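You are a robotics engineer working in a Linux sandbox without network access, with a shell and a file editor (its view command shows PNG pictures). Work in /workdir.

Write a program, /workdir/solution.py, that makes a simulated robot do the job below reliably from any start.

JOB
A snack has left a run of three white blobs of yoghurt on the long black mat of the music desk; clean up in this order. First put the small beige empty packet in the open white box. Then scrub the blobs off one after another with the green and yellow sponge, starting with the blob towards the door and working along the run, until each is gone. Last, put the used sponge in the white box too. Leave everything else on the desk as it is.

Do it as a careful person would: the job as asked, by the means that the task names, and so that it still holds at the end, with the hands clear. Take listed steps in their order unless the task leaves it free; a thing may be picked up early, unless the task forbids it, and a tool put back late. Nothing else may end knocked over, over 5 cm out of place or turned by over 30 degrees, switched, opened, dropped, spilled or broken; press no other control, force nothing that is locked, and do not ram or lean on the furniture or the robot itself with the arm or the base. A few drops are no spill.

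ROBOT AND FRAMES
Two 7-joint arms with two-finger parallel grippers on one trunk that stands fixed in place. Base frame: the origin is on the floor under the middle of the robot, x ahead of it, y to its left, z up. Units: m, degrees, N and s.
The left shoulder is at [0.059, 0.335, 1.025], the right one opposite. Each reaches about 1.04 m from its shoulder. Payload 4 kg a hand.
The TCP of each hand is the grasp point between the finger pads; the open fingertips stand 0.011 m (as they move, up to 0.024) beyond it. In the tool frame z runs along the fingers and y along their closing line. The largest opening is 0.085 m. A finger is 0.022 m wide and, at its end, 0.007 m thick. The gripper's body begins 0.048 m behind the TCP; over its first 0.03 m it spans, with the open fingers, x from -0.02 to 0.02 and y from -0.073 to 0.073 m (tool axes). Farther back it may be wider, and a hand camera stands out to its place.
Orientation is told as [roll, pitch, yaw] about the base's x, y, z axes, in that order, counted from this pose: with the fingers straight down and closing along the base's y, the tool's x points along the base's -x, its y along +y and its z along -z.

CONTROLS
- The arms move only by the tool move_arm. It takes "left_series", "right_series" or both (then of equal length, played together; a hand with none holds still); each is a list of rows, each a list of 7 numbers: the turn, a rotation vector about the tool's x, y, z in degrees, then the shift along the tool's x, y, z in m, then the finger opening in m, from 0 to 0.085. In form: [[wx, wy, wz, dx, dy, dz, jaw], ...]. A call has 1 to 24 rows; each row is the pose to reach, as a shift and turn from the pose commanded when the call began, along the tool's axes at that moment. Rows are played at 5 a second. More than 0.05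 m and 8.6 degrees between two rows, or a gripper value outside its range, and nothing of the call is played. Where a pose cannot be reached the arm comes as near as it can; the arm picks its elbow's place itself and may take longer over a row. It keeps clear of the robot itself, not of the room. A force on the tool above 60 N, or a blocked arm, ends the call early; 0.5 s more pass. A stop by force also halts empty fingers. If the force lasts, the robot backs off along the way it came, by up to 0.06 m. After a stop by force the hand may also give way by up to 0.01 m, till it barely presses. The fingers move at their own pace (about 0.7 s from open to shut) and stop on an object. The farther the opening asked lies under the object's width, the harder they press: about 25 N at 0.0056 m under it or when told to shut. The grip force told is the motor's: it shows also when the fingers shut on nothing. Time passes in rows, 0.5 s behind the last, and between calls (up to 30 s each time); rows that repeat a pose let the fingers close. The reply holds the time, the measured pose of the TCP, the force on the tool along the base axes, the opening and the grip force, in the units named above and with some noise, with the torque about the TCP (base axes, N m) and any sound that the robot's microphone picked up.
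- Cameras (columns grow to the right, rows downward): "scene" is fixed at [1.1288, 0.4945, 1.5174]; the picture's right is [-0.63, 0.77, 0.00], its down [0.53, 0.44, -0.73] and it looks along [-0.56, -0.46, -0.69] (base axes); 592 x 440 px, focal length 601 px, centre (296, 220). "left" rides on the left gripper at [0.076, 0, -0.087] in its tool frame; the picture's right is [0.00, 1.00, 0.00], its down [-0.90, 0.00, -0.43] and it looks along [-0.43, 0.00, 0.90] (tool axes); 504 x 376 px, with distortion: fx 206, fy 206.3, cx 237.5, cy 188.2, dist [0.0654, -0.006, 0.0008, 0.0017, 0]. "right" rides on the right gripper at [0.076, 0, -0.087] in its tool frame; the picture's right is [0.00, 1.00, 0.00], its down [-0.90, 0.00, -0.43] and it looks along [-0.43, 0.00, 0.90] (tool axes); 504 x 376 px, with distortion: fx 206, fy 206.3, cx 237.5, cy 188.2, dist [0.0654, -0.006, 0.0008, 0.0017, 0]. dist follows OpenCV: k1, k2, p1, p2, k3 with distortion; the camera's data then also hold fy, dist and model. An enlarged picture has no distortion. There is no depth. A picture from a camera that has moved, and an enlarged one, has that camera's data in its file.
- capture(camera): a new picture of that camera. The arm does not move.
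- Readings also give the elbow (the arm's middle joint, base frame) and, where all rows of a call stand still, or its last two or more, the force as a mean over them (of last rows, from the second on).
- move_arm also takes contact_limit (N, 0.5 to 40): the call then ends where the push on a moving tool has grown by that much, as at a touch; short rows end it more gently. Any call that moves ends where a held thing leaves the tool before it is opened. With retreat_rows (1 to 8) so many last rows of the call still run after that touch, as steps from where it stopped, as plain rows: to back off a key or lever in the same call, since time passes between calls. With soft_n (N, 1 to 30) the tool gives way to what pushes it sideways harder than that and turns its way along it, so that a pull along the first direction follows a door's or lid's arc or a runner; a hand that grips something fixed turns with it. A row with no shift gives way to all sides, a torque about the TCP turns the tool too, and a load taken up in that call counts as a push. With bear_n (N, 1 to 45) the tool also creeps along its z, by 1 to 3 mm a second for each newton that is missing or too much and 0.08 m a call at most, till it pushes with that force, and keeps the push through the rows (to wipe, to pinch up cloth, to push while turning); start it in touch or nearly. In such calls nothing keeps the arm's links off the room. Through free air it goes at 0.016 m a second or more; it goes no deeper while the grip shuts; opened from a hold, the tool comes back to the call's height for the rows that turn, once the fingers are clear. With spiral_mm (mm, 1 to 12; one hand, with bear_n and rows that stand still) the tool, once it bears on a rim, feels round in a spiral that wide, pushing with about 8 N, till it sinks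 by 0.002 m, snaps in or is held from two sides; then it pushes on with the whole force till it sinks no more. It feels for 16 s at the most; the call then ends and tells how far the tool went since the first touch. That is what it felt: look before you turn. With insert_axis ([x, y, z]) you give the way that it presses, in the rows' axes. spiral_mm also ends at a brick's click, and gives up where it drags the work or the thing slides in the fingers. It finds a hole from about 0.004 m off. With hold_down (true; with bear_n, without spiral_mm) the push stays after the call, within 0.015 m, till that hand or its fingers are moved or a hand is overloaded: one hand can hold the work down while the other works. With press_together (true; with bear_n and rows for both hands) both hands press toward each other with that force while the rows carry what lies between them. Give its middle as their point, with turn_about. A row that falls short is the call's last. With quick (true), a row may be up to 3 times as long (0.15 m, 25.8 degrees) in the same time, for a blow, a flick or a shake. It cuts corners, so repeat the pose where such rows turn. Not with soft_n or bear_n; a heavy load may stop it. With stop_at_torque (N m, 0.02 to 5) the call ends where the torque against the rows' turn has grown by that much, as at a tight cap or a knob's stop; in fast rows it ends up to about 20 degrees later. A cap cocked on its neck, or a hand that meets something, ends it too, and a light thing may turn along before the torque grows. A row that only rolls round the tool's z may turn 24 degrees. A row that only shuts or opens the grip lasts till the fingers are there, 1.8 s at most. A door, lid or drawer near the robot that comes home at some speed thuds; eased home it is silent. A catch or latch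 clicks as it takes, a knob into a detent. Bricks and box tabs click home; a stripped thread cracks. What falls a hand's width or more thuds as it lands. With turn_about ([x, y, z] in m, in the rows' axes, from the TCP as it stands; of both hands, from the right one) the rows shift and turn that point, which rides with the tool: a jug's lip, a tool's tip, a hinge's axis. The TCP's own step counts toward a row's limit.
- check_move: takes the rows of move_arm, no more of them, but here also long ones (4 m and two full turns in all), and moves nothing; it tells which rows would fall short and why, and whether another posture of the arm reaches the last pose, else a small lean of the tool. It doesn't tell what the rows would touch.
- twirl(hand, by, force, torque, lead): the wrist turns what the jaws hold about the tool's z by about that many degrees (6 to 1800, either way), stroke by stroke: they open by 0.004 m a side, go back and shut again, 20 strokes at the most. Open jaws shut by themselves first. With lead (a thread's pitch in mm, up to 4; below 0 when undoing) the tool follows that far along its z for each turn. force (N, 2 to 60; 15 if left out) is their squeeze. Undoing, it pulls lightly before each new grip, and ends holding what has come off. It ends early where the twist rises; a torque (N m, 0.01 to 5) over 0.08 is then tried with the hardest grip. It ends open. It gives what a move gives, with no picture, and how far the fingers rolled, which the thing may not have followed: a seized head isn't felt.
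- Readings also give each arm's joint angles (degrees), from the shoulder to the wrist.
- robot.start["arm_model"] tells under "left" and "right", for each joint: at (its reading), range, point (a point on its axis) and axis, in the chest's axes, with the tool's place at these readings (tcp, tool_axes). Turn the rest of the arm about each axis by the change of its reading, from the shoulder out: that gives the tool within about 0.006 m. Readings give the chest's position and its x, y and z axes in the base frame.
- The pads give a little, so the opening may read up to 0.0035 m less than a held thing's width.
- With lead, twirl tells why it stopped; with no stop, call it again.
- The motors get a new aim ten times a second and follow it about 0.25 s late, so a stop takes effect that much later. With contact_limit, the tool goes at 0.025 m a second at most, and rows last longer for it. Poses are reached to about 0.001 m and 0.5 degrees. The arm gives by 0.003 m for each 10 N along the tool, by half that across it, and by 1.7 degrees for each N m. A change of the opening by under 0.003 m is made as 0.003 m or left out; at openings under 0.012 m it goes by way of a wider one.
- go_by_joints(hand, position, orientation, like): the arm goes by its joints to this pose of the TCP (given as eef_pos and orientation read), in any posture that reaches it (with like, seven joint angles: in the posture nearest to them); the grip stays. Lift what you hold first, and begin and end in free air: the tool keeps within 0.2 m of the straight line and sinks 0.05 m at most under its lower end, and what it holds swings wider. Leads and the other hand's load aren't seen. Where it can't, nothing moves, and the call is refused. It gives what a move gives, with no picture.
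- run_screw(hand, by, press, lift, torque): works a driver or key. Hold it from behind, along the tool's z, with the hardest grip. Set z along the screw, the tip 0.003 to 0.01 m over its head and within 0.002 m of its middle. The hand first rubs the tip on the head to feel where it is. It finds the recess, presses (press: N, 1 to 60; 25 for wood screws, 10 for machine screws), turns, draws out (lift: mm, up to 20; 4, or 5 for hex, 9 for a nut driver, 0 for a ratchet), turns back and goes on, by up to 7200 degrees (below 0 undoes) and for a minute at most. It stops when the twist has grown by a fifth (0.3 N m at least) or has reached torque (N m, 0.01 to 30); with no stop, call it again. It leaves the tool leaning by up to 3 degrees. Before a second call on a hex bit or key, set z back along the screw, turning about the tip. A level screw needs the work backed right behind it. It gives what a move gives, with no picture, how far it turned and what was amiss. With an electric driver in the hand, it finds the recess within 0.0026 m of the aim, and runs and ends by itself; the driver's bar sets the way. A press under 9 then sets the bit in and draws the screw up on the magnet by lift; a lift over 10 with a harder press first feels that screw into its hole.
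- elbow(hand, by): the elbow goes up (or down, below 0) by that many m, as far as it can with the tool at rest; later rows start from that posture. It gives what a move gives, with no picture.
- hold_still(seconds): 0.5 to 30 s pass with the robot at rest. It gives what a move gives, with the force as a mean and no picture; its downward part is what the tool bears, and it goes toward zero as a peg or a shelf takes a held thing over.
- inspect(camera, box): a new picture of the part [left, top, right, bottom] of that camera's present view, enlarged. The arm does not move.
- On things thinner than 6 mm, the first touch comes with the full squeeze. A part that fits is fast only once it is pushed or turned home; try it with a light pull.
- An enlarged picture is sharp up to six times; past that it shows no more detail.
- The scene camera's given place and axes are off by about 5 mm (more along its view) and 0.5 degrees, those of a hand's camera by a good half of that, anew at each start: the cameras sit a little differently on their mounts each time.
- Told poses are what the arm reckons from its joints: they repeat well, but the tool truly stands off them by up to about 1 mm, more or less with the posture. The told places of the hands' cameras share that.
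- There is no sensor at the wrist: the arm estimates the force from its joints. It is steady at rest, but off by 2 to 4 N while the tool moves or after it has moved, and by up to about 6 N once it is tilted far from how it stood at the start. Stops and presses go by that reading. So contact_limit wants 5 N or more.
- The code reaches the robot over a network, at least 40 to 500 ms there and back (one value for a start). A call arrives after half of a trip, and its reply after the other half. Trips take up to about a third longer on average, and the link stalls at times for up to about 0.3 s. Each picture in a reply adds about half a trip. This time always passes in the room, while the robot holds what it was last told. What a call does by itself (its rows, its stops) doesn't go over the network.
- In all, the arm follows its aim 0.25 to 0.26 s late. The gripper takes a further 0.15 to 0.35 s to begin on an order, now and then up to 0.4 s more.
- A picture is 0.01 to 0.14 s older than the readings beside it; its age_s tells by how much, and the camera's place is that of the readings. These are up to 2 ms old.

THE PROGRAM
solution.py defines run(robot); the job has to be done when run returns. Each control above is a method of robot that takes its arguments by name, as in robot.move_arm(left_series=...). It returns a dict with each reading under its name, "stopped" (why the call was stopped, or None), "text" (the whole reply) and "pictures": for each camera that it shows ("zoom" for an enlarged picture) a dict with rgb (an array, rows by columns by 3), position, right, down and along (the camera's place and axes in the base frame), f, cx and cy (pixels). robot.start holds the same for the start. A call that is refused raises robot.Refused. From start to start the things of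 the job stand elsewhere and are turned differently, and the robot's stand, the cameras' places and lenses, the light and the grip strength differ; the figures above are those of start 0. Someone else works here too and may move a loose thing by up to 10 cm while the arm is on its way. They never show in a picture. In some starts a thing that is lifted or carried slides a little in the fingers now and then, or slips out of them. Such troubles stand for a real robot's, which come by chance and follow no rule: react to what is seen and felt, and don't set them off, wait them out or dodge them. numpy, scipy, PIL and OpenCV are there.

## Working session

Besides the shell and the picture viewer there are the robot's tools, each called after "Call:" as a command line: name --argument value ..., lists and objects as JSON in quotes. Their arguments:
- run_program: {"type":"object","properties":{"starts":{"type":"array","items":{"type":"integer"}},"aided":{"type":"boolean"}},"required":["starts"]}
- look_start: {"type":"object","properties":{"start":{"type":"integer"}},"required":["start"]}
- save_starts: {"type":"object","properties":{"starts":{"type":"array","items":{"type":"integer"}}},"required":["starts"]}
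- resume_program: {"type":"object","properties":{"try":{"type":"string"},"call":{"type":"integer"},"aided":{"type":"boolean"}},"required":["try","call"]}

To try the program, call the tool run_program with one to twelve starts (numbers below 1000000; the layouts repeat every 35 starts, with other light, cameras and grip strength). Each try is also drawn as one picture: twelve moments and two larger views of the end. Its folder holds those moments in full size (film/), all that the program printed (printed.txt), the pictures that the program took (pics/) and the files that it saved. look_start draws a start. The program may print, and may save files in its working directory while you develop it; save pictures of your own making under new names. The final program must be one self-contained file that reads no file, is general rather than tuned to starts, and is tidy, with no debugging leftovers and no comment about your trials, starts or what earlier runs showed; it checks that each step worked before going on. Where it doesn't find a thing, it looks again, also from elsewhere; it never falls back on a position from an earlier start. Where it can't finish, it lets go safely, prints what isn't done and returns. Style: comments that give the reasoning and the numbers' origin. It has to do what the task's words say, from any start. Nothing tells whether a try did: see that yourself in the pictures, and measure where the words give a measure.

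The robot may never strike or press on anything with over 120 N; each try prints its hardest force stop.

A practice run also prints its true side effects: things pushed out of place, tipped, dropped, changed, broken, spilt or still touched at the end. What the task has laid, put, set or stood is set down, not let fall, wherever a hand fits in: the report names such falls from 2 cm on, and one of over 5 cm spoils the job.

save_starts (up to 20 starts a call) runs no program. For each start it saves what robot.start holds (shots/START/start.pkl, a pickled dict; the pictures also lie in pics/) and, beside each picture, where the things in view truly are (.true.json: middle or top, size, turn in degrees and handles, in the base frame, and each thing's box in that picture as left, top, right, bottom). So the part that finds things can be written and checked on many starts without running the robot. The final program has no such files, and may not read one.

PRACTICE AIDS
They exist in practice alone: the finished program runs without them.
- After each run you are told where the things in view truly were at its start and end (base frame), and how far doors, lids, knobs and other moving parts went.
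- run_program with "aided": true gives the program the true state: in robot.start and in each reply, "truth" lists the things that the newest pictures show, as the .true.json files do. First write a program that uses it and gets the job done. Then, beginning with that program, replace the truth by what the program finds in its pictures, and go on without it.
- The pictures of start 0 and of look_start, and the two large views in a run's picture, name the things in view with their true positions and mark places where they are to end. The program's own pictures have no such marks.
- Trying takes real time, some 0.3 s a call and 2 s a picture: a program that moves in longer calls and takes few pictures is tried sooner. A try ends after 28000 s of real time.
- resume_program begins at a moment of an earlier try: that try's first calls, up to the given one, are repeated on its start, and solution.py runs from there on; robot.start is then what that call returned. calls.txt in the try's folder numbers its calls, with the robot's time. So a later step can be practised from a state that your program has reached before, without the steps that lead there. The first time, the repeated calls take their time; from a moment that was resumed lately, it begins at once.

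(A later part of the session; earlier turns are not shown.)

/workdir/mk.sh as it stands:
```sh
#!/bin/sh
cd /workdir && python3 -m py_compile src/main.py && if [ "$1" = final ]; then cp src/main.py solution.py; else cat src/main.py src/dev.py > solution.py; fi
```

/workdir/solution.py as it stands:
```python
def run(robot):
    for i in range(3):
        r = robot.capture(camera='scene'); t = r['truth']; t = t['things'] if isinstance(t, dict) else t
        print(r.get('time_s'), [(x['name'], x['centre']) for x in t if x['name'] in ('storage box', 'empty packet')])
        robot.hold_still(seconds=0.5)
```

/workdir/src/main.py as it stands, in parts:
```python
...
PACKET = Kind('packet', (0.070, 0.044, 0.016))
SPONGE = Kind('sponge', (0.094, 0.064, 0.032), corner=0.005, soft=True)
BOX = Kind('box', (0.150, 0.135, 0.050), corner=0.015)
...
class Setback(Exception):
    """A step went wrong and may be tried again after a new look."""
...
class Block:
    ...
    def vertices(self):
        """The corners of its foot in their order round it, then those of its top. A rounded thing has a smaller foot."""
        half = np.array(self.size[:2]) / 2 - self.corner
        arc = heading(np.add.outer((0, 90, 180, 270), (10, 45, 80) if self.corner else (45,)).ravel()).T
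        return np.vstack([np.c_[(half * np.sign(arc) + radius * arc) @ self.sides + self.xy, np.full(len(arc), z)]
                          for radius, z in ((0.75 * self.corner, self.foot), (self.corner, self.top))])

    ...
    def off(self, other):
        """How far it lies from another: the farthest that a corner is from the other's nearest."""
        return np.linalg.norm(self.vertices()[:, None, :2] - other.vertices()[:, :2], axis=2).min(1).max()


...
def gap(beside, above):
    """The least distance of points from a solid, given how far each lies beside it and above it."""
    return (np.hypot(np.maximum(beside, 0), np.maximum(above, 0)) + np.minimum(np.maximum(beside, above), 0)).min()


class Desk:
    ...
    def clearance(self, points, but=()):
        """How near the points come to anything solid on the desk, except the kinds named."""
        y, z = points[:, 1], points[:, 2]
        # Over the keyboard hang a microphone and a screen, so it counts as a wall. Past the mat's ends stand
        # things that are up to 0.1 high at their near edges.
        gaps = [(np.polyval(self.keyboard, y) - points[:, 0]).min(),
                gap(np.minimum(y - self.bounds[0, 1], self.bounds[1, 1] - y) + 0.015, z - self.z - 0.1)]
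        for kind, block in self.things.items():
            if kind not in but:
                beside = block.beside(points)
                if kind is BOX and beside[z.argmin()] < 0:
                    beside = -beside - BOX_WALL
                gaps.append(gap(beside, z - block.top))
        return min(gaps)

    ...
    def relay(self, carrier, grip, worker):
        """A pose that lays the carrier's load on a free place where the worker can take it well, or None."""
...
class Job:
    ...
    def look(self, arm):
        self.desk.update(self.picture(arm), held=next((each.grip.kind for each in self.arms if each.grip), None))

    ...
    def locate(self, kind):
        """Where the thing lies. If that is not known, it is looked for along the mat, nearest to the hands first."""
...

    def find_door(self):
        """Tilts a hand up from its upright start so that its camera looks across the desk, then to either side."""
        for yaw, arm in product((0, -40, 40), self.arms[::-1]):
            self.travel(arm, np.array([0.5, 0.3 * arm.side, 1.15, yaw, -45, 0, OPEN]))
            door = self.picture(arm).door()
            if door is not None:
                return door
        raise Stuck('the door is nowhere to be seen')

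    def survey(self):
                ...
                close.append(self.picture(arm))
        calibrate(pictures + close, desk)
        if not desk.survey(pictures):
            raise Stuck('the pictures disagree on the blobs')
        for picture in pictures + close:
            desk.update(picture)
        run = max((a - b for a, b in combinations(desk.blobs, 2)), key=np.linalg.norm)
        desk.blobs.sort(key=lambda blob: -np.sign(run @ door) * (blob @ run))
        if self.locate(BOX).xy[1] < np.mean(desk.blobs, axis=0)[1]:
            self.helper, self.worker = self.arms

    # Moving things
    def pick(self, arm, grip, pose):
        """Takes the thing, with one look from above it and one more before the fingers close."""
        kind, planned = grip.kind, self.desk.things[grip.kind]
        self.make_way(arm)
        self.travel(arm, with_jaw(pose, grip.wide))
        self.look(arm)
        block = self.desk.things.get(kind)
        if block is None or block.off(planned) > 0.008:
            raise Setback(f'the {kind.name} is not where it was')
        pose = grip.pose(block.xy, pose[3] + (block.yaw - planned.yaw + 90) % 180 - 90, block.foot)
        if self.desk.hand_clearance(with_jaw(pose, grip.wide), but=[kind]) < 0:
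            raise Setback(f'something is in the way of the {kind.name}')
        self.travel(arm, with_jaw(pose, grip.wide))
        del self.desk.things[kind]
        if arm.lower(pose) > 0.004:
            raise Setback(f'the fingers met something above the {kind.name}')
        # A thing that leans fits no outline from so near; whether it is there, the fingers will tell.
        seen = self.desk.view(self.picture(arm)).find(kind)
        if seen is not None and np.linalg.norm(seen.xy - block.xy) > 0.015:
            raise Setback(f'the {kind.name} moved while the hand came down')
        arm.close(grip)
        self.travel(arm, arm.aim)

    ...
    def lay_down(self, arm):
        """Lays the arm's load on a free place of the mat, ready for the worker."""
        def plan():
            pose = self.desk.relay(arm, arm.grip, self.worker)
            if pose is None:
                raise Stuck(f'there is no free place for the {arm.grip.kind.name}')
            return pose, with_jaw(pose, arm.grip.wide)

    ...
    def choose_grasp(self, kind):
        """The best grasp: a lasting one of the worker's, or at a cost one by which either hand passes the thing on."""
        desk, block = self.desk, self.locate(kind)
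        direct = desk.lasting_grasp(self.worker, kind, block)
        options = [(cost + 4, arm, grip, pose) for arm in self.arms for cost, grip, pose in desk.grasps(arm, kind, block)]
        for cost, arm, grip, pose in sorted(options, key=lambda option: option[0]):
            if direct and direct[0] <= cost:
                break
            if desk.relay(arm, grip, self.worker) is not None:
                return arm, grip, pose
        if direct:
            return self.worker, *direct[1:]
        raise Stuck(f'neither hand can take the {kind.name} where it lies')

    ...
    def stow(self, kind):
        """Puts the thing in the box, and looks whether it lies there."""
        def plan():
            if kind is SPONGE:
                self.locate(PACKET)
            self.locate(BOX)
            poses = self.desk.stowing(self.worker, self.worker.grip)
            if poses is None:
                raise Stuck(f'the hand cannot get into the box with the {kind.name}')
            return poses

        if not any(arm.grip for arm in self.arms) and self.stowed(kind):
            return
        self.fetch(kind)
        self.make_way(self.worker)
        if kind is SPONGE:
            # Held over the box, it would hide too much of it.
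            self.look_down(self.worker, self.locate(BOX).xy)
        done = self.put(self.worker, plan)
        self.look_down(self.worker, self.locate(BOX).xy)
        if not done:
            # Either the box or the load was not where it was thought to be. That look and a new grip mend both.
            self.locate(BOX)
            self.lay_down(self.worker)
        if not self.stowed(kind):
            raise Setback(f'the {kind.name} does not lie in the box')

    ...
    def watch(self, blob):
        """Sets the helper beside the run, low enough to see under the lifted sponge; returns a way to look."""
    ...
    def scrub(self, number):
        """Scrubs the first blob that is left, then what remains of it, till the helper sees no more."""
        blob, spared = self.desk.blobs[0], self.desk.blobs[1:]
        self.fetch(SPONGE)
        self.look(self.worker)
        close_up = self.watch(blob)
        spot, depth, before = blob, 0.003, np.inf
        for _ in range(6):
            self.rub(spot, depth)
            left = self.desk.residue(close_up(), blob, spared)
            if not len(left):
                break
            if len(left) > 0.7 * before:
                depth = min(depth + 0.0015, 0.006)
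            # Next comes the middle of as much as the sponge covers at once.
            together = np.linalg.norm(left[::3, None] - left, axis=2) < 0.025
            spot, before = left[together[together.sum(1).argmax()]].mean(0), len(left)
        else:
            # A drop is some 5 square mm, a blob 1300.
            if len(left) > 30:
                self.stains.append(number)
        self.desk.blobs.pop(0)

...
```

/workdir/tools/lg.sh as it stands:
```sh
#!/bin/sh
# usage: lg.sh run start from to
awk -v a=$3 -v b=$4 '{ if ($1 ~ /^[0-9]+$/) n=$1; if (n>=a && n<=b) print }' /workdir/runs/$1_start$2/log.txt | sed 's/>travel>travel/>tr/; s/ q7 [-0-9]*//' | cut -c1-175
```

```bash
cd /workdir && python3 - <<'E'
p='src/main.py'; s=open(p).read()
def rep(a,b,n=1):
    global s
    assert s.count(a)==n,(s.count(a),a)
    s=s.replace(a,b)
rep('''    def find_door(self):''','''    def locate_all(self):
        """Makes sure that all that is not held is known, so that the hands can keep clear of it."""
        for kind in (BOX, SPONGE, PACKET):
            if all(arm.grip is None or arm.grip.kind is not kind for arm in self.arms):
                self.locate(kind)

    def find_door(self):''')
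rep('''        if block is None or block.off(planned) > 0.008:
            raise Setback(f'the {kind.name} is not where it was')
''','''        if block is None or block.off(planned) > 0.008 or BOX not in self.desk.things:
            raise Setback(f'the {kind.name} or the box is not where it was')
''')
rep('''        def plan():
            pose = self.desk.relay(arm, arm.grip, self.worker)
''','''        def plan():
            self.locate_all()
            pose = self.desk.relay(arm, arm.grip, self.worker)
''')
rep('''        desk, block = self.desk, self.locate(kind)
''','''        self.locate_all()
        desk, block = self.desk, self.locate(kind)
''')
rep('''            if kind is SPONGE:
                self.locate(PACKET)
            self.locate(BOX)
            poses''','''            self.locate_all()
            poses''')
rep('''            self.locate(BOX)
            self.lay_down(self.worker)
''','''            self.lay_down(self.worker)
''')
rep('''        self.look(self.worker)
        close_up = self.watch(blob)
''','''        self.look(self.worker)
        self.locate(BOX)
        close_up = self.watch(blob)
''')
rep('''        gaps = [(np.polyval(self.keyboard, y) - points[:, 0]).min(),
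                gap(np.minimum(y - self.bounds[0, 1], self.bounds[1, 1] - y) + 0.015, z - self.z - 0.1)]
''','''        ends = np.r_[self.bounds[:, 1] + (-0.015, 0.015), self.things[BOX].vertices()[:, 1] if BOX in self.things else []]
        gaps = [(np.polyval(self.keyboard, y) - points[:, 0]).min(),
                gap(np.minimum(y - ends.min(), ends.max() - y), z - self.z - 0.1)]
''')
rep('''        # Over the keyboard hang a microphone and a screen, so it counts as a wall. Past the mat's ends stand
        # things that are up to 0.1 high at their near edges.
''','''        # Over the keyboard hang a microphone and a screen, so it counts as a wall. Past the mat's ends, and past
        # the box if that juts out there, stand things that are up to 0.1 high at their near edges.
''')
open(p,'w').write(s)
E
./mk.sh; time python3 tools/plan.py "[0,20,26]" | cut -c1-200
```

```text
0 [0. 0.] 0.9s r:p y-167 p20 r0 w44 | -> [0.68 0.12] y-200 | l:p y160 p15 r0 w44 | box y232 dp0 dr10 off30 | l:s y90 p35 r0 w64 | s160/0/14 | s160/0/14 | s160/0/14 | box y232 dp-10 dr0 off33
20 [0.   0.05] 0.6s l:p y177 p35 r0 w44 | box y180 dp-5 dr10 off30 | l:s y90 p30 r0 w64 | s160/0/14 | s160/0/14 | s160/0/14 | box y180 dp-5 dr10 off24 STACK
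26 [0. 0.] 2.5s r:p y-172 p20 r0 w70 | -> [0.69 0.1 ] y-91 | l:p y179 p15 r0 w44 | box y181 dp0 dr10 off30 | l:s y90 p35 r0 w64 | s160/0/14 | s160/0/14 | s160/0/14 | box y181 dp-10 dr0 off33
real	0m4.367s
user	0m4.416s
sys	0m0.072s
```

Call:
run_program --starts '[25,34,6,17,19,21,22,24,26,27,28,9]' --aided true

```text
start 25: the program ran to its end; ended at 188 s after 102 calls; force stops 0; side effects: none; picture: runs/019_start25/film.png
truly, at the start (base frame, m): empty packet middle [0.743, -0.098, 0.761], turned -129.0 degrees; storage box middle [0.683, 0.329, 0.778], turned 108.0 degrees; sponge middle [0.715, 0.06, 0.769]
truly, at the end (base frame, m): empty packet middle [0.692, 0.296, 0.765], turned -161.0 degrees; storage box middle [0.683, 0.329, 0.778], turned 108.0 degrees; sponge middle [0.672, 0.348, 0.773]; phone middle [0.691, -0.444, 0.755], turned -92.0 degrees; cooler power button middle [0.313, 0.489, 0.76], slid to -0.0 (shut 0.0, open 0.001); tablet wake button middle [0.764, 0.543, 0.821], slid to -0.0 (shut 0.0, open 0.001); tablet middle [0.699, 0.638, 0.818], turned -54.0 degrees; cooler speed button middle [0.281, 0.518, 0.76], slid to -0.0 (shut 0.0, open 0.001); guitar pick middle [0.788, -0.385, 0.753], turned -60.0 degrees; tablet stand middle [0.702, 0.64, 0.8], turned -54.0 degrees; black laptop lid middle [0.756, -0.613, 0.771], turned to -0.0 degrees (shut 0.0, open 104.0); cooler cool button middle [0.25, 0.548, 0.76], slid to -0.0 (shut 0.0, open 0.001); black laptop middle [0.756, -0.611, 0.759], turned 2.0 degrees; modulation wheel middle [0.858, 0.44, 0.791], turned to 0.0 degrees (shut -35.0, open 35.0); highest b piano key middle [0.861, -0.408, 0.794], turned to -0.0 degrees (shut 0.0, open 3.0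); highest a piano key middle [0.861, -0.383, 0.794], turned to -0.0 degrees (shut 0.0, open 3.0)
truly, parts that move: high a piano key turns from 0 (shut) to 3 (open) degrees: -0 at the start, -0 to -0 on the way, -0 at the end; high b piano key turns from 0 (shut) to 3 (open) degrees: -0 at the start, -0 to -0 on the way, -0 at the end; high g piano key turns from 0 (shut) to 3 (open) degrees: -0 at the start, -0 to -0 on the way, -0 at the end; highest c piano key turns from 0 (shut) to 3 (open) degrees: -0 at the start, -0 to -0 on the way, -0 at the end; high f piano key turns from 0 (shut) to 3 (open) degrees: -0 at the start, -0 to -0 on the way, -0 at the end; highest d piano key turns from 0 (shut) to 3 (open) degrees: -0 at the start, -0 to -0 on the way, -0 at the end; high e piano key turns from 0 (shut) to 3 (open) degrees: -0 at the start, -0 to -0 on the way, -0 at the end; highest e piano key turns from 0 (shut) to 3 (open) degrees: -0 at the start, -0 to -0 on the way, -0 at the end
The desk is clean.
calls 102 time 188 cpu 5

start 34: the program ran to its end; ended at 166 s after 86 calls; force stops 0; side effects: sponge was let fall 2 cm into its place; picture: runs/019_start34/film.png
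truly, at the start (base frame, m): empty packet middle [0.784, -0.078, 0.761], turned 9.0 degrees; storage box middle [0.692, 0.304, 0.778], turned -48.0 degrees; sponge middle [0.765, 0.06, 0.769]; desk mat middle [0.744, 0.044, 0.751], turned -90.0 degrees; cooler power button middle [0.363, 0.489, 0.76], slid to -0.0 (shut 0.0, open 0.001); short adapter cable middle [0.826, -0.002, 0.757], turned -90.0 degrees; cooler speed button middle [0.331, 0.518, 0.76], slid to -0.0 (shut 0.0, open 0.001); microphone middle [0.944, 0.266, 0.945], turned to 0.0 degrees (shut 0.0, open 60.0)
truly, at the end (base frame, m): empty packet middle [0.714, 0.271, 0.765], turned 49.0 degrees; storage box middle [0.691, 0.303, 0.778], turned -47.0 degrees; sponge middle [0.671, 0.323, 0.773]; cooler power button middle [0.363, 0.489, 0.76], slid to -0.0 (shut 0.0, open 0.001); phone middle [0.741, -0.444, 0.755], turned -92.0 degrees; tablet middle [0.749, 0.638, 0.818], turned -54.0 degrees; tablet wake button middle [0.814, 0.543, 0.821], slid to -0.0 (shut 0.0, open 0.001); tablet stand middle [0.752, 0.64, 0.8], turned -54.0 degrees; guitar pick middle [0.838, -0.385, 0.753], turned -60.0 degrees; black laptop lid middle [0.806, -0.613, 0.771], turned to -0.0 degrees (shut 0.0, open 104.0); black laptop middle [0.806, -0.611, 0.759], turned 2.0 degrees; highest b piano key middle [0.911, -0.408, 0.794], turned to -0.0 degrees (shut 0.0, open 3.0); modulation wheel middle [0.908, 0.44, 0.791], turned to 0.0 degrees (shut -35.0, open 35.0); highest a piano key middle [0.911, -0.383, 0.794], turned to -0.0 degrees (shut 0.0, open 3.0); highest g piano key middle [0.912, -0.358, 0.794], turned to -0.0 degrees (shut 0.0, open 3.0); pitch wheel middle [0.909, 0.48, 0.791], turned to 0.0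 degrees (shut 0.0, open 35.0)
truly, parts that move: cooler power button slides from 0 (shut) to 1 (open) mm: -0 at the start, -0 to -0 on the way, -0 at the end; cooler speed button slides from 0 (shut) to 1 (open) mm: -0 at the start, -0 to -0 on the way, -0 at the end; microphone turns from 0 (shut) to 60 (open) degrees: 0 at the start, 0 to 0 on the way, 0 at the end; high a piano key turns from 0 (shut) to 3 (open) degrees: -0 at the start, -0 to -0 on the way, -0 at the end; high b piano key turns from 0 (shut) to 3 (open) degrees: -0 at the start, -0 to -0 on the way, -0 at the end; high g piano key turns from 0 (shut) to 3 (open) degrees: -0 at the start, -0 to -0 on the way, -0 at the end; highest c piano key turns from 0 (shut) to 3 (open) degrees: -0 at the start, -0 to -0 on the way, -0 at the end; high f piano key turns from 0 (shut) to 3 (open) degrees: -0 at the start, -0 to -0 on the way, -0 at the end
The desk is clean.
calls 86 time 166 cpu 4

start 6: the program ran to its end; ended at 177 s after 94 calls; force stops 0; side effects: none; picture: runs/019_start6/film.png
truly, at the start (base frame, m): empty packet middle [0.734, -0.266, 0.761], turned -137.0 degrees; storage box middle [0.736, 0.305, 0.778], turned -13.0 degrees; sponge middle [0.765, 0.01, 0.769]; cooler power button middle [0.363, 0.439, 0.76], slid to -0.0 (shut 0.0, open 0.001); cooler speed button middle [0.331, 0.468, 0.76], slid to -0.0 (shut 0.0, open 0.001); cooler cool button middle [0.3, 0.498, 0.76], slid to -0.0 (shut 0.0, open 0.001); desk mat middle [0.744, -0.006, 0.751], turned -90.0 degrees
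truly, at the end (base frame, m): empty packet middle [0.771, 0.296, 0.765], turned -102.0 degrees; storage box middle [0.736, 0.305, 0.778], turned -13.0 degrees; sponge middle [0.711, 0.298, 0.773]; cooler power button middle [0.363, 0.439, 0.76], slid to -0.0 (shut 0.0, open 0.001); cooler cool button middle [0.3, 0.498, 0.76], slid to -0.0 (shut 0.0, open 0.001); tablet middle [0.749, 0.588, 0.818], turned -54.0 degrees; phone middle [0.741, -0.494, 0.755], turned -92.0 degrees; tablet wake button middle [0.814, 0.493, 0.821], slid to -0.0 (shut 0.0, open 0.001); cooler swing button middle [0.269, 0.527, 0.76], slid to -0.0 (shut 0.0, open 0.001); tablet stand middle [0.752, 0.59, 0.8], turned -54.0 degrees; guitar pick middle [0.838, -0.435, 0.753], turned -60.0 degrees; black laptop lid middle [0.806, -0.663, 0.771], turned to -0.0 degrees (shut 0.0, open 104.0); wooden block middle [0.882, 0.528, 0.772], turned -68.0 degrees; pitch wheel middle [0.909, 0.43, 0.791], turned to 0.0 degrees (shut 0.0, open 35.0); modulation wheel middle [0.908, 0.39, 0.791], turned to 0.0 degrees (shut -35.0, open 35.0); highest a piano key middle [0.911, -0.433, 0.794], turned to -0.0 degrees (shut 0.0, open 3.0)
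truly, parts that move: cooler power button slides from 0 (shut) to 1 (open) mm: -0 at the start, -0 to -0 on the way, -0 at the end; cooler speed button slides from 0 (shut) to 1 (open) mm: -0 at the start, -0 to -0 on the way, -0 at the end; cooler cool button slides from 0 (shut) to 1 (open) mm: -0 at the start, -0 to -0 on the way, -0 at the end; high f piano key turns from 0 (shut) to 3 (open) degrees: -0 at the start, -0 to -0 on the way, -0 at the end; high g piano key turns from 0 (shut) to 3 (open) degrees: -0 at the start, -0 to -0 on the way, -0 at the end; high e piano key turns from 0 (shut) to 3 (open) degrees: -0 at the start, -0 to -0 on the way, -0 at the end; high a piano key turns from 0 (shut) to 3 (open) degrees: -0 at the start, -0 to -0 on the way, -0 at the end; high d piano key turns from 0 (shut) to 3 (open) degrees: -0 at the start, -0 to -0 on the way, -0 at the end
The desk is clean.
calls 94 time 176 cpu 5

start 17: the program ran to its end; ended at 200 s after 98 calls; force stops 0; side effects: none; picture: runs/019_start17/film.png
truly, at the start (base frame, m): empty packet middle [0.682, -0.274, 0.761], turned -156.0 degrees; storage box middle [0.753, 0.331, 0.778], turned -175.0 degrees; sponge middle [0.765, 0.01, 0.769]; desk mat middle [0.744, -0.006, 0.751], turned -90.0 degrees
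truly, at the end (base frame, m): empty packet middle [0.718, 0.329, 0.765], turned 94.0 degrees; storage box middle [0.753, 0.331, 0.778], turned -175.0 degrees; sponge middle [0.776, 0.334, 0.773]; cooler power button middle [0.363, 0.439, 0.76], slid to -0.0 (shut 0.0, open 0.001); tablet middle [0.749, 0.588, 0.818], turned -54.0 degrees; phone middle [0.741, -0.494, 0.755], turned -92.0 degrees; tablet wake button middle [0.814, 0.493, 0.821], slid to -0.0 (shut 0.0, open 0.001); tablet stand middle [0.752, 0.59, 0.8], turned -54.0 degrees; guitar pick middle [0.838, -0.435, 0.753], turned -60.0 degrees; black laptop lid middle [0.806, -0.663, 0.771], turned to -0.0 degrees (shut 0.0, open 104.0); wooden block middle [0.882, 0.528, 0.772], turned -68.0 degrees; pitch wheel middle [0.909, 0.43, 0.791], turned to 0.0 degrees (shut 0.0, open 35.0); modulation wheel middle [0.908, 0.39, 0.791], turned to 0.0 degrees (shut -35.0, open 35.0); highest a piano key middle [0.911, -0.433, 0.794], turned to -0.0 degrees (shut 0.0, open 3.0); highest g piano key middle [0.912, -0.408, 0.794], turned to -0.0 degrees (shut 0.0, open 3.0); highest b piano key middle [0.911, -0.458, 0.794], turned to -0.0 degrees (shut 0.0, open 3.0)
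truly, parts that move: high f piano key turns from 0 (shut) to 3 (open) degrees: -0 at the start, -0 to -0 on the way, -0 at the end; high g piano key turns from 0 (shut) to 3 (open) degrees: -0 at the start, -0 to -0 on the way, -0 at the end; high e piano key turns from 0 (shut) to 3 (open) degrees: -0 at the start, -0 to -0 on the way, -0 at the end; high a piano key turns from 0 (shut) to 3 (open) degrees: -0 at the start, -0 to -0 on the way, -0 at the end; high d piano key turns from 0 (shut) to 3 (open) degrees: -0 at the start, -0 to -0 on the way, -0 at the end; high b piano key turns from 0 (shut) to 3 (open) degrees: -0 at the start, -0 to -0 on the way, -0 at the end; high c piano key turns from 0 (shut) to 3 (open) degrees: -0 at the start, -0 to -0 on the way, -0 at the end; highest c piano key turns from 0 (shut) to 3 (open) degrees: -0 at the start, -0 to -0 on the way, -0 at the end
The desk is clean.
calls 98 time 200 cpu 5

start 19: the program ran to its end; ended at 190 s after 98 calls; force stops 0; side effects: sponge was let fall 2 cm into its place; picture: runs/019_start19/film.png
truly, at the start (base frame, m): empty packet middle [0.706, -0.223, 0.761], turned 66.0 degrees; storage box middle [0.73, 0.303, 0.778], turned 145.0 degrees; sponge middle [0.765, 0.06, 0.769]; cooler power button middle [0.363, 0.489, 0.76], slid to -0.0 (shut 0.0, open 0.001); desk mat middle [0.744, 0.044, 0.751], turned -90.0 degrees; phone middle [0.741, -0.444, 0.755], turned -91.0 degrees; cooler speed button middle [0.331, 0.518, 0.76], slid to -0.0 (shut 0.0, open 0.001)
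truly, at the end (base frame, m): empty packet middle [0.761, 0.274, 0.765], turned 63.0 degrees; storage box middle [0.728, 0.298, 0.778], turned 147.0 degrees; sponge middle [0.706, 0.313, 0.773]; phone middle [0.741, -0.444, 0.755], turned -91.0 degrees; tablet middle [0.749, 0.638, 0.818], turned -54.0 degrees; tablet wake button middle [0.814, 0.543, 0.821], slid to -0.0 (shut 0.0, open 0.001); tablet stand middle [0.752, 0.64, 0.8], turned -54.0 degrees; guitar pick middle [0.838, -0.385, 0.753], turned -60.0 degrees; black laptop lid middle [0.806, -0.613, 0.771], turned to -0.0 degrees (shut 0.0, open 104.0); black laptop middle [0.806, -0.611, 0.759], turned 2.0 degrees; modulation wheel middle [0.908, 0.44, 0.791], turned to 0.0 degrees (shut -35.0, open 35.0); highest b piano key middle [0.911, -0.408, 0.794], turned to -0.0 degrees (shut 0.0, open 3.0); highest a piano key middle [0.911, -0.383, 0.794], turned to -0.0 degrees (shut 0.0, open 3.0); pitch wheel middle [0.909, 0.48, 0.791], turned to 0.0 degrees (shut 0.0, open 35.0); highest g piano key middle [0.912, -0.358, 0.794], turned to -0.0 degrees (shut 0.0, open 3.0)
truly, parts that move: cooler power button slides from 0 (shut) to 1 (open) mm: -0 at the start, -0 to -0 on the way, -0 at the end; cooler speed button slides from 0 (shut) to 1 (open) mm: -0 at the start, -0 to -0 on the way, -0 at the end; high a piano key turns from 0 (shut) to 3 (open) degrees: -0 at the start, -0 to -0 on the way, -0 at the end; high b piano key turns from 0 (shut) to 3 (open) degrees: -0 at the start, -0 to -0 on the way, -0 at the end; high g piano key turns from 0 (shut) to 3 (open) degrees: -0 at the start, -0 to -0 on the way, -0 at the end; highest c piano key turns from 0 (shut) to 3 (open) degrees: -0 at the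 start, -0 to -0 on the way, -0 at the end; high f piano key turns from 0 (shut) to 3 (open) degrees: -0 at the start, -0 to -0 on the way, -0 at the end; highest d piano key turns from 0 (shut) to 3 (open) degrees: -0 at the start, -0 to -0 on the way, -0 at the end
The desk is clean.
calls 98 time 190 cpu 5

start 21: the program ran to its end; ended at 188 s after 102 calls; force stops 0; side effects: none; picture: runs/019_start21/film.png
truly, at the start (base frame, m): empty packet middle [0.783, -0.144, 0.761], turned -164.0 degrees; storage box middle [0.709, 0.24, 0.778], turned -151.0 degrees; sponge middle [0.765, 0.01, 0.769]; cooler power button middle [0.363, 0.439, 0.76], slid to -0.0 (shut 0.0, open 0.001); phone middle [0.741, -0.494, 0.755], turned -92.0 degrees
truly, at the end (base frame, m): empty packet middle [0.678, 0.223, 0.765], turned 119.0 degrees; storage box middle [0.709, 0.24, 0.778], turned -151.0 degrees; sponge middle [0.728, 0.252, 0.773]; cooler power button middle [0.363, 0.439, 0.76], slid to -0.0 (shut 0.0, open 0.001); cooler speed button middle [0.331, 0.468, 0.76], slid to -0.0 (shut 0.0, open 0.001); tablet middle [0.749, 0.588, 0.818], turned -54.0 degrees; phone middle [0.741, -0.494, 0.755], turned -92.0 degrees; cooler swing button middle [0.269, 0.527, 0.76], slid to -0.0 (shut 0.0, open 0.001); tablet stand middle [0.752, 0.59, 0.8], turned -54.0 degrees; guitar pick middle [0.838, -0.435, 0.753], turned -60.0 degrees; black laptop lid middle [0.806, -0.663, 0.771], turned to -0.0 degrees (shut 0.0, open 104.0); wooden block middle [0.882, 0.528, 0.772], turned -68.0 degrees; highest a piano key middle [0.911, -0.433, 0.794], turned to -0.0 degrees (shut 0.0, open 3.0); pitch wheel middle [0.909, 0.43, 0.791],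 turned to 0.0 degrees (shut 0.0, open 35.0); highest g piano key middle [0.912, -0.408, 0.794], turned to -0.0 degrees (shut 0.0, open 3.0); modulation wheel middle [0.908, 0.39, 0.791], turned to 0.0 degrees (shut -35.0, open 35.0)
truly, parts that move: cooler power button slides from 0 (shut) to 1 (open) mm: -0 at the start, -0 to -0 on the way, -0 at the end; high f piano key turns from 0 (shut) to 3 (open) degrees: -0 at the start, -0 to -0 on the way, -0 at the end; high g piano key turns from 0 (shut) to 3 (open) degrees: -0 at the start, -0 to -0 on the way, -0 at the end; high e piano key turns from 0 (shut) to 3 (open) degrees: -0 at the start, -0 to -0 on the way, -0 at the end; high a piano key turns from 0 (shut) to 3 (open) degrees: -0 at the start, -0 to -0 on the way, -0 at the end; high d piano key turns from 0 (shut) to 3 (open) degrees: -0 at the start, -0 to -0 on the way, -0 at the end; high b piano key turns from 0 (shut) to 3 (open) degrees: -0 at the start, -0 to -0 on the way, -0 at the end; high c piano key turns from 0 (shut) to 3 (open) degrees: -0 at the start, -0 to -0 on the way, -0 at the end
The desk is clean.
calls 102 time 188 cpu 5

start 22: the program ran to its end; ended at 225 s after 98 calls; force stops 0; side effects: none; picture: runs/019_start22/film.png
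truly, at the start (base frame, m): empty packet middle [0.724, -0.284, 0.761], turned -108.0 degrees; storage box middle [0.722, 0.251, 0.778], turned -135.0 degrees; sponge middle [0.765, 0.01, 0.769]; desk mat middle [0.744, -0.006, 0.751], turned -90.0 degrees
truly, at the end (base frame, m): empty packet middle [0.693, 0.223, 0.765], turned 137.0 degrees; storage box middle [0.722, 0.251, 0.778], turned -135.0 degrees; sponge middle [0.727, 0.272, 0.773]; tablet middle [0.749, 0.588, 0.818], turned -54.0 degrees; phone middle [0.741, -0.494, 0.755], turned -92.0 degrees; tablet wake button middle [0.814, 0.493, 0.821], slid to -0.0 (shut 0.0, open 0.001); tablet stand middle [0.752, 0.59, 0.8], turned -54.0 degrees; guitar pick middle [0.838, -0.435, 0.753], turned -60.0 degrees; black laptop lid middle [0.806, -0.663, 0.771], turned to -0.0 degrees (shut 0.0, open 104.0); wooden block middle [0.882, 0.528, 0.772], turned -68.0 degrees; pitch wheel middle [0.909, 0.43, 0.791], turned to 0.0 degrees (shut 0.0, open 35.0); highest a piano key middle [0.911, -0.433, 0.794], turned to -0.0 degrees (shut 0.0, open 3.0); modulation wheel middle [0.908, 0.39, 0.791], turned to 0.0 degrees (shut -35.0, open 35.0); highest g piano key middle [0.912, -0.408, 0.794], turned to -0.0 degrees (shut 0.0, open 3.0); highest b piano key middle [0.911, -0.458, 0.794], turned to -0.0 degrees (shut 0.0, open 3.0); highest f piano key middle [0.912, -0.383, 0.794], turned to -0.0 degrees (shut 0.0, open 3.0)
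truly, parts that move: high f piano key turns from 0 (shut) to 3 (open) degrees: -0 at the start, -0 to -0 on the way, -0 at the end; high g piano key turns from 0 (shut) to 3 (open) degrees: -0 at the start, -0 to -0 on the way, -0 at the end; high e piano key turns from 0 (shut) to 3 (open) degrees: -0 at the start, -0 to -0 on the way, -0 at the end; high a piano key turns from 0 (shut) to 3 (open) degrees: -0 at the start, -0 to -0 on the way, -0 at the end; high d piano key turns from 0 (shut) to 3 (open) degrees: -0 at the start, -0 to -0 on the way, -0 at the end; high b piano key turns from 0 (shut) to 3 (open) degrees: -0 at the start, -0 to -0 on the way, -0 at the end; high c piano key turns from 0 (shut) to 3 (open) degrees: -0 at the start, -0 to -0 on the way, -0 at the end; highest c piano key turns from 0 (shut) to 3 (open) degrees: -0 at the start, -0 to -0 on the way, -0 at the end
The desk is clean.
calls 98 time 225 cpu 5

start 24: the program ran to its end; ended at 192 s after 94 calls; force stops 0; side effects: none; picture: runs/019_start24/film.png
truly, at the start (base frame, m): empty packet middle [0.739, -0.312, 0.761], turned -154.0 degrees; storage box middle [0.75, 0.227, 0.778], turned 55.0 degrees; sponge middle [0.815, -0.04, 0.769]; cooler power button middle [0.413, 0.389, 0.76], slid to -0.0 (shut 0.0, open 0.001); cooler speed button middle [0.381, 0.418, 0.76], slid to -0.0 (shut 0.0, open 0.001)
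truly, at the end (base frame, m): empty packet middle [0.718, 0.184, 0.765], turned 146.0 degrees; storage box middle [0.748, 0.223, 0.778], turned 56.0 degrees; sponge middle [0.76, 0.24, 0.773]; cooler power button middle [0.413, 0.389, 0.76], slid to -0.0 (shut 0.0, open 0.001); tablet middle [0.799, 0.538, 0.818], turned -54.0 degrees; phone middle [0.791, -0.544, 0.755], turned -92.0 degrees; tablet wake button middle [0.864, 0.443, 0.821], slid to -0.0 (shut 0.0, open 0.001); tablet stand middle [0.802, 0.54, 0.8], turned -54.0 degrees
truly, parts that move: cooler power button slides from 0 (shut) to 1 (open) mm: -0 at the start, -0 to -0 on the way, -0 at the end; cooler speed button slides from 0 (shut) to 1 (open) mm: -0 at the start, -0 to -0 on the way, -0 at the end; high d piano key turns from 0 (shut) to 3 (open) degrees: -0 at the start, -0 to -0 on the way, -0 at the end; high e piano key turns from 0 (shut) to 3 (open) degrees: -0 at the start, -0 to -0 on the way, -0 at the end; high c piano key turns from 0 (shut) to 3 (open) degrees: -0 at the start, -0 to -0 on the way, -0 at the end; high f piano key turns from 0 (shut) to 3 (open) degrees: -0 at the start, -0 to -0 on the way, -0 at the end; medium b piano key turns from 0 (shut) to 3 (open) degrees: -0 at the start, -0 to -0 on the way, -0 at the end; cooler cool button slides from 0 (shut) to 1 (open) mm: -0 at the start, -0 to -0 on the way, -0 at the end
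The desk is clean.
calls 94 time 192 cpu 5

start 26: the program ran to its end; ended at 166 s after 90 calls; force stops 0; side effects: none; picture: runs/019_start26/film.png
truly, at the start (base frame, m): empty packet middle [0.78, -0.17, 0.761], turned 98.0 degrees; storage box middle [0.686, 0.244, 0.778], turned -89.0 degrees; sponge middle [0.765, 0.01, 0.769]; cooler power button middle [0.363, 0.439, 0.76], slid to -0.0 (shut 0.0, open 0.001)
truly, at the end (base frame, m): empty packet middle [0.688, 0.21, 0.765], turned -179.0 degrees; storage box middle [0.686, 0.245, 0.778], turned -89.0 degrees; sponge middle [0.684, 0.265, 0.773]; cooler power button middle [0.363, 0.439, 0.76], slid to -0.0 (shut 0.0, open 0.001); cooler speed button middle [0.331, 0.468, 0.76], slid to -0.0 (shut 0.0, open 0.001); tablet middle [0.749, 0.588, 0.818], turned -54.0 degrees; phone middle [0.741, -0.494, 0.755], turned -92.0 degrees; tablet wake button middle [0.814, 0.493, 0.821], slid to -0.0 (shut 0.0, open 0.001); tablet stand middle [0.752, 0.59, 0.8], turned -54.0 degrees; guitar pick middle [0.838, -0.435, 0.753], turned -60.0 degrees; black laptop lid middle [0.806, -0.663, 0.771], turned to -0.0 degrees (shut 0.0, open 104.0); wooden block middle [0.882, 0.528, 0.772], turned -68.0 degrees; pitch wheel middle [0.909, 0.43, 0.791], turned to 0.0 degrees (shut 0.0, open 35.0); modulation wheel middle [0.908, 0.39, 0.791], turned to 0.0 degrees (shut -35.0, open 35.0); highest a piano key middle [0.911, -0.433, 0.794], turned to -0.0 degrees (shut 0.0, open 3.0); highest g piano key middle [0.912, -0.408, 0.794], turned to -0.0 degrees (shut 0.0, open 3.0)
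truly, parts that move: cooler power button slides from 0 (shut) to 1 (open) mm: -0 at the start, -0 to -0 on the way, -0 at the end; high f piano key turns from 0 (shut) to 3 (open) degrees: -0 at the start, -0 to -0 on the way, -0 at the end; high g piano key turns from 0 (shut) to 3 (open) degrees: -0 at the start, -0 to -0 on the way, -0 at the end; high e piano key turns from 0 (shut) to 3 (open) degrees: -0 at the start, -0 to -0 on the way, -0 at the end; high a piano key turns from 0 (shut) to 3 (open) degrees: -0 at the start, -0 to -0 on the way, -0 at the end; high d piano key turns from 0 (shut) to 3 (open) degrees: -0 at the start, -0 to -0 on the way, -0 at the end; high b piano key turns from 0 (shut) to 3 (open) degrees: -0 at the start, -0 to -0 on the way, -0 at the end; high c piano key turns from 0 (shut) to 3 (open) degrees: -0 at the start, -0 to -0 on the way, -0 at the end
The desk is clean.
calls 90 time 166 cpu 8

start 27: the program ran to its end; ended at 181 s after 98 calls; force stops 0; side effects: none; picture: runs/019_start27/film.png
truly, at the start (base frame, m): empty packet middle [0.843, -0.208, 0.761], turned -105.0 degrees; storage box middle [0.74, 0.182, 0.778], turned 26.0 degrees; sponge middle [0.815, -0.04, 0.769]; cooler power button middle [0.413, 0.389, 0.76], slid to -0.0 (shut 0.0, open 0.001)
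truly, at the end (base frame, m): empty packet middle [0.691, 0.163, 0.765], turned -63.0 degrees; storage box middle [0.737, 0.181, 0.778], turned 27.0 degrees; sponge middle [0.757, 0.19, 0.773]; cooler power button middle [0.413, 0.389, 0.76], slid to -0.0 (shut 0.0, open 0.001); tablet middle [0.799, 0.538, 0.818], turned -54.0 degrees; phone middle [0.791, -0.544, 0.755], turned -92.0 degrees; tablet stand middle [0.802, 0.54, 0.8], turned -54.0 degrees
truly, parts that move: cooler power button slides from 0 (shut) to 1 (open) mm: -0 at the start, -0 to -0 on the way, -0 at the end; high d piano key turns from 0 (shut) to 3 (open) degrees: -0 at the start, -0 to -0 on the way, -0 at the end; high e piano key turns from 0 (shut) to 3 (open) degrees: -0 at the start, -0 to -0 on the way, -0 at the end; high c piano key turns from 0 (shut) to 3 (open) degrees: -0 at the start, -0 to -0 on the way, -0 at the end; high f piano key turns from 0 (shut) to 3 (open) degrees: -0 at the start, -0 to -0 on the way, -0 at the end; medium b piano key turns from 0 (shut) to 3 (open) degrees: -0 at the start, -0 to -0 on the way, -0 at the end; cooler speed button slides from 0 (shut) to 1 (open) mm: -0 at the start, -0 to -0 on the way, -0 at the end; cooler cool button slides from 0 (shut) to 1 (open) mm: -0 at the start, -0 to -0 on the way, -0 at the end
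The desk is clean.
calls 98 time 181 cpu 6

start 28: the program ran to its end; ended at 171 s after 95 calls; force stops 0; side effects: none; picture: runs/019_start28/film.png
truly, at the start (base frame, m): empty packet middle [0.83, -0.176, 0.761], turned 53.0 degrees; storage box middle [0.8, 0.259, 0.778], turned -75.0 degrees; sponge middle [0.815, 0.01, 0.769]
truly, at the end (base frame, m): empty packet middle [0.801, 0.211, 0.765], turned 29.0 degrees; storage box middle [0.8, 0.255, 0.778], turned -75.0 degrees; sponge middle [0.795, 0.276, 0.773]; cooler power button middle [0.413, 0.439, 0.76], slid to -0.0 (shut 0.0, open 0.001); cooler speed button middle [0.381, 0.468, 0.76], slid to -0.0 (shut 0.0, open 0.001); cooler cool button middle [0.35, 0.498, 0.76], slid to -0.0 (shut 0.0, open 0.001); cooler swing button middle [0.319, 0.527, 0.76], slid to -0.0 (shut 0.0, open 0.001); phone middle [0.791, -0.494, 0.755], turned -92.0 degrees; tablet middle [0.799, 0.588, 0.818], turned -54.0 degrees; tablet wake button middle [0.864, 0.493, 0.821], slid to -0.0 (shut 0.0, open 0.001); tablet stand middle [0.802, 0.59, 0.8], turned -54.0 degrees; guitar pick middle [0.888, -0.435, 0.753], turned -60.0 degrees
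truly, parts that move: high f piano key turns from 0 (shut) to 3 (open) degrees: -0 at the start, -0 to -0 on the way, -0 at the end; high g piano key turns from 0 (shut) to 3 (open) degrees: -0 at the start, -0 to -0 on the way, -0 at the end; high e piano key turns from 0 (shut) to 3 (open) degrees: -0 at the start, -0 to -0 on the way, -0 at the end; high a piano key turns from 0 (shut) to 3 (open) degrees: -0 at the start, -0 to -0 on the way, -0 at the end; cooler power button slides from 0 (shut) to 1 (open) mm: -0 at the start, -0 to -0 on the way, -0 at the end; cooler speed button slides from 0 (shut) to 1 (open) mm: -0 at the start, -0 to -0 on the way, -0 at the end; microphone turns from 0 (shut) to 60 (open) degrees: 0 at the start, 0 to 0 on the way, 0 at the end; microphone mute button slides from 0 (shut) to 2 (open) mm: -0 at the start, -0 to -0 on the way, -0 at the end
The desk is clean.
calls 95 time 171 cpu 5

start 9: the program ran to its end; ended at 172 s after 91 calls; force stops 0; side effects: none; picture: runs/019_start9/film.png
truly, at the start (base frame, m): empty packet middle [0.616, -0.213, 0.761], turned 3.0 degrees; storage box middle [0.651, 0.354, 0.778], turned 29.0 degrees; sponge middle [0.715, 0.06, 0.769]; desk mat middle [0.694, 0.044, 0.751], turned -90.0 degrees
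truly, at the end (base frame, m): empty packet middle [0.617, 0.335, 0.765], turned -59.0 degrees; storage box middle [0.651, 0.354, 0.778], turned 29.0 degrees; sponge middle [0.664, 0.365, 0.773]; phone middle [0.691, -0.444, 0.755], turned -92.0 degrees; cooler power button middle [0.313, 0.489, 0.76], slid to -0.0 (shut 0.0, open 0.001); tablet wake button middle [0.764, 0.543, 0.821], slid to -0.0 (shut 0.0, open 0.001); tablet middle [0.699, 0.638, 0.818], turned -54.0 degrees; cooler speed button middle [0.281, 0.518, 0.76], slid to -0.0 (shut 0.0, open 0.001); guitar pick middle [0.788, -0.385, 0.753], turned -60.0 degrees; tablet stand middle [0.702, 0.64, 0.8], turned -54.0 degrees; black laptop lid middle [0.756, -0.613, 0.771], turned to -0.0 degrees (shut 0.0, open 104.0); cooler cool button middle [0.25, 0.548, 0.76], slid to -0.0 (shut 0.0, open 0.001); black laptop middle [0.756, -0.611, 0.759], turned 2.0 degrees; modulation wheel middle [0.858, 0.44, 0.791], turned to 0.0 degrees (shut -35.0, open 35.0); highest b piano key middle [0.861, -0.408, 0.794], turned to -0.0 degrees (shut 0.0, open 3.0); highest a piano key middle [0.861, -0.383, 0.794], turned to -0.0 degrees (shut 0.0, open 3.0)
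truly, parts that move: high a piano key turns from 0 (shut) to 3 (open) degrees: -0 at the start, -0 to -0 on the way, -0 at the end; high b piano key turns from 0 (shut) to 3 (open) degrees: -0 at the start, -0 to -0 on the way, -0 at the end; high g piano key turns from 0 (shut) to 3 (open) degrees: -0 at the start, -0 to -0 on the way, -0 at the end; highest c piano key turns from 0 (shut) to 3 (open) degrees: -0 at the start, -0 to -0 on the way, -0 at the end; high f piano key turns from 0 (shut) to 3 (open) degrees: -0 at the start, -0 to -0 on the way, -0 at the end; highest d piano key turns from 0 (shut) to 3 (open) degrees: -0 at the start, -0 to -0 on the way, -0 at the end; high e piano key turns from 0 (shut) to 3 (open) degrees: -0 at the start, -0 to -0 on the way, -0 at the end; highest e piano key turns from 0 (shut) to 3 (open) degrees: -0 at the start, -0 to -0 on the way, -0 at the end
The desk is clean.
calls 91 time 172 cpu 4
```

```bash
cd /workdir && for s in 25 34 6 17 19 21 22 24 26 27 28 9; do echo -n "$s: "; grep -E "residue" runs/019_start$s/log.txt | awk '{printf "%s ",$3}'; echo -n " shed-lowers $(grep -c 'shed>lower' runs/019_start$s/log.txt) "; grep -c GUESS runs/019_start$s/log.txt; done; sh tools/lg.sh 019 25 29 35 | cut -c1-130; echo; sh tools/lg.sh 019 34 76 86| cut -c1-140; echo; sh tools/lg.sh 019 19 88 98| cut -c1-140
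```

```text
25: 32 0 12 15 0 0  shed-lowers 0 0
34: 2 0 0 14 3 0  shed-lowers 0 0
6: 0 0 21 0  shed-lowers 0 0
17: 0 59 0 15 0  shed-lowers 0 0
19: 9 0 39 0 0  shed-lowers 0 0
21: 42 0 0 52 2 0  shed-lowers 0 0
22: 0 28 0 16 0  shed-lowers 0 0
24: 0 11 0 0  shed-lowers 0 0
26: 0 0 0  shed-lowers 0 0
27: 0 14 0 12 0  shed-lowers 0 0
28: 0 5 0 0  shed-lowers 0 0
9: 0 16 5 0 27 10 0  shed-lowers 0 0
29 t64.3  stow>lay_down>put>release r2 [0.6229 0.1710 0.7814] ypr[163 35 -0] w64.4 g0.0 F[1.2 -1.0 -0.3]  
30 t66.1  stow>lay_down>put>tr r6 [0.6232 0.1705 0.8450] ypr[163 35 -0] w64.4 g0.2 F[1.6 -0.4 -1.5]  
31   look8 r packet [0.633 0.167] y163 h16 f0 err[-1 -0]z8 0; sponge [0.713 0.061] y90 h32 f0 err[-2 1]z16 
32 t71.3  stow>pick>park>tr r18 [0.5193 -0.4198 1.0040] ypr[-180 35 0] w85.2 g0.0 F[1.2 -1.4 -0.9]  
33 t73.9  stow>pick>tr l10 [0.6296 0.1684 0.8427] ypr[164 15 -0] w64.4 g0.0 F[-1.0 0.1 2.2]  
34   look9 l packet [0.633 0.168] y163 h16 f0 err[-1 1]z8 0; sponge [0.713 0.062] y90 h32 f0 err[-2 2]z16 
35 t75.0  stow>pick>tr l1 [0.6284 0.1703 0.8426] ypr[164 15 0] w64.4 g0.1 F[-2.3 0.0 1.8]  

76   look14 l 
77 t152.3  stow>put>tr l1 [0.6676 0.3264 0.8626] ypr[-138 20 -0] w41.6 g5.3 F[1.0 -2.4 -1.0]  
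78 t155.6  stow>put>lower l4 [0.6677 0.3257 0.7952] ypr[-138 20 -0] w41.9 g5.9 F[-0.4 -2.1 2.2]  
79 t157.4  stow>put>release l6 [0.6799 0.3135 0.7940] ypr[-137 20 -0] w75.9 g0.1 F[0.0 -1.0 -1.0]  
80 t159.1  stow>put>shed l5 [0.6568 0.2919 0.7951] ypr[-137 20 -0] w75.9 g0.2 F[3.2 0.6 0.2]  
81 t160.7  stow>put>shed>tr l5 [0.6568 0.2917 0.8398] ypr[-137 20 -0] w75.9 g0.2 F[0.8 -2.4 -2.0]  
83 t161.7  stow>put>tr l1 [0.6567 0.2918 0.8396] ypr[-137 20 -0] w75.9 g0.0 F[0.8 -2.4 -1.9]  
84 t163.8  stow>look_down>tr l7 [0.6635 0.3036 0.9124] ypr[180 28 -0] w84.8 g0.1 F[0.2 -2.2 -1.8]  
85   look15 l packet [0.715 0.271] y49 h16 f3 err[1 0]z12 -0; sponge [0.671 0.324] y52 h32 f3 err[-0 1]z20 ; box [0.692 0.303] y133 h50 f0 e
86 t166.0  leave>park>tr l6 [0.5193 0.4194 1.0036] ypr[-180 35 -0] w84.8 g0.0 F[1.0 -2.4 -2.9]  
!! The desk is clean.

88   look17 l 
89 t175.2  stow>put>tr l1 [0.7037 0.3154 0.8628] ypr[-125 20 0] w41.2 g5.7 F[-0.9 -1.4 0.1]  
90 t178.5  stow>put>lower l4 [0.7040 0.3154 0.7966] ypr[-125 20 0] w41.6 g6.0 F[-0.9 -0.8 2.0]  
91 t180.4  stow>put>release l6 [0.7189 0.3060 0.7947] ypr[-125 20 0] w76.4 g0.1 F[-0.6 -1.4 -0.9]  
92 t182.0  stow>put>shed l5 [0.7008 0.2796 0.7952] ypr[-125 20 0] w76.4 g0.5 F[-0.5 -0.1 -0.1]  
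93 t183.7  stow>put>shed>tr l5 [0.7004 0.2788 0.8396] ypr[-125 20 0] w76.4 g0.1 F[-0.4 -1.4 -0.3]  
95 t184.8  stow>put>tr l1 [0.7003 0.2788 0.8393] ypr[-125 20 0] w76.4 g0.1 F[-0.4 -1.4 -0.3]  
96 t187.2  stow>look_down>tr l9 [0.6897 0.3000 0.9132] ypr[-180 28 0] w85.1 g0.1 F[0.3 0.1 -0.5]  
97   look18 l packet [0.763 0.274] y64 h16 f3 err[2 -0]z12 1; sponge [0.707 0.314] y65 h32 f3 err[1 1]z20 ; box [0.729 0.298] y147 h50 f0 er
98 t189.7  leave>park>tr l7 [0.5185 0.4196 1.0019] ypr[-180 35 -0] w85.1 g0.0 F[0.6 1.0 0.4]  
!! The desk is clean.
```

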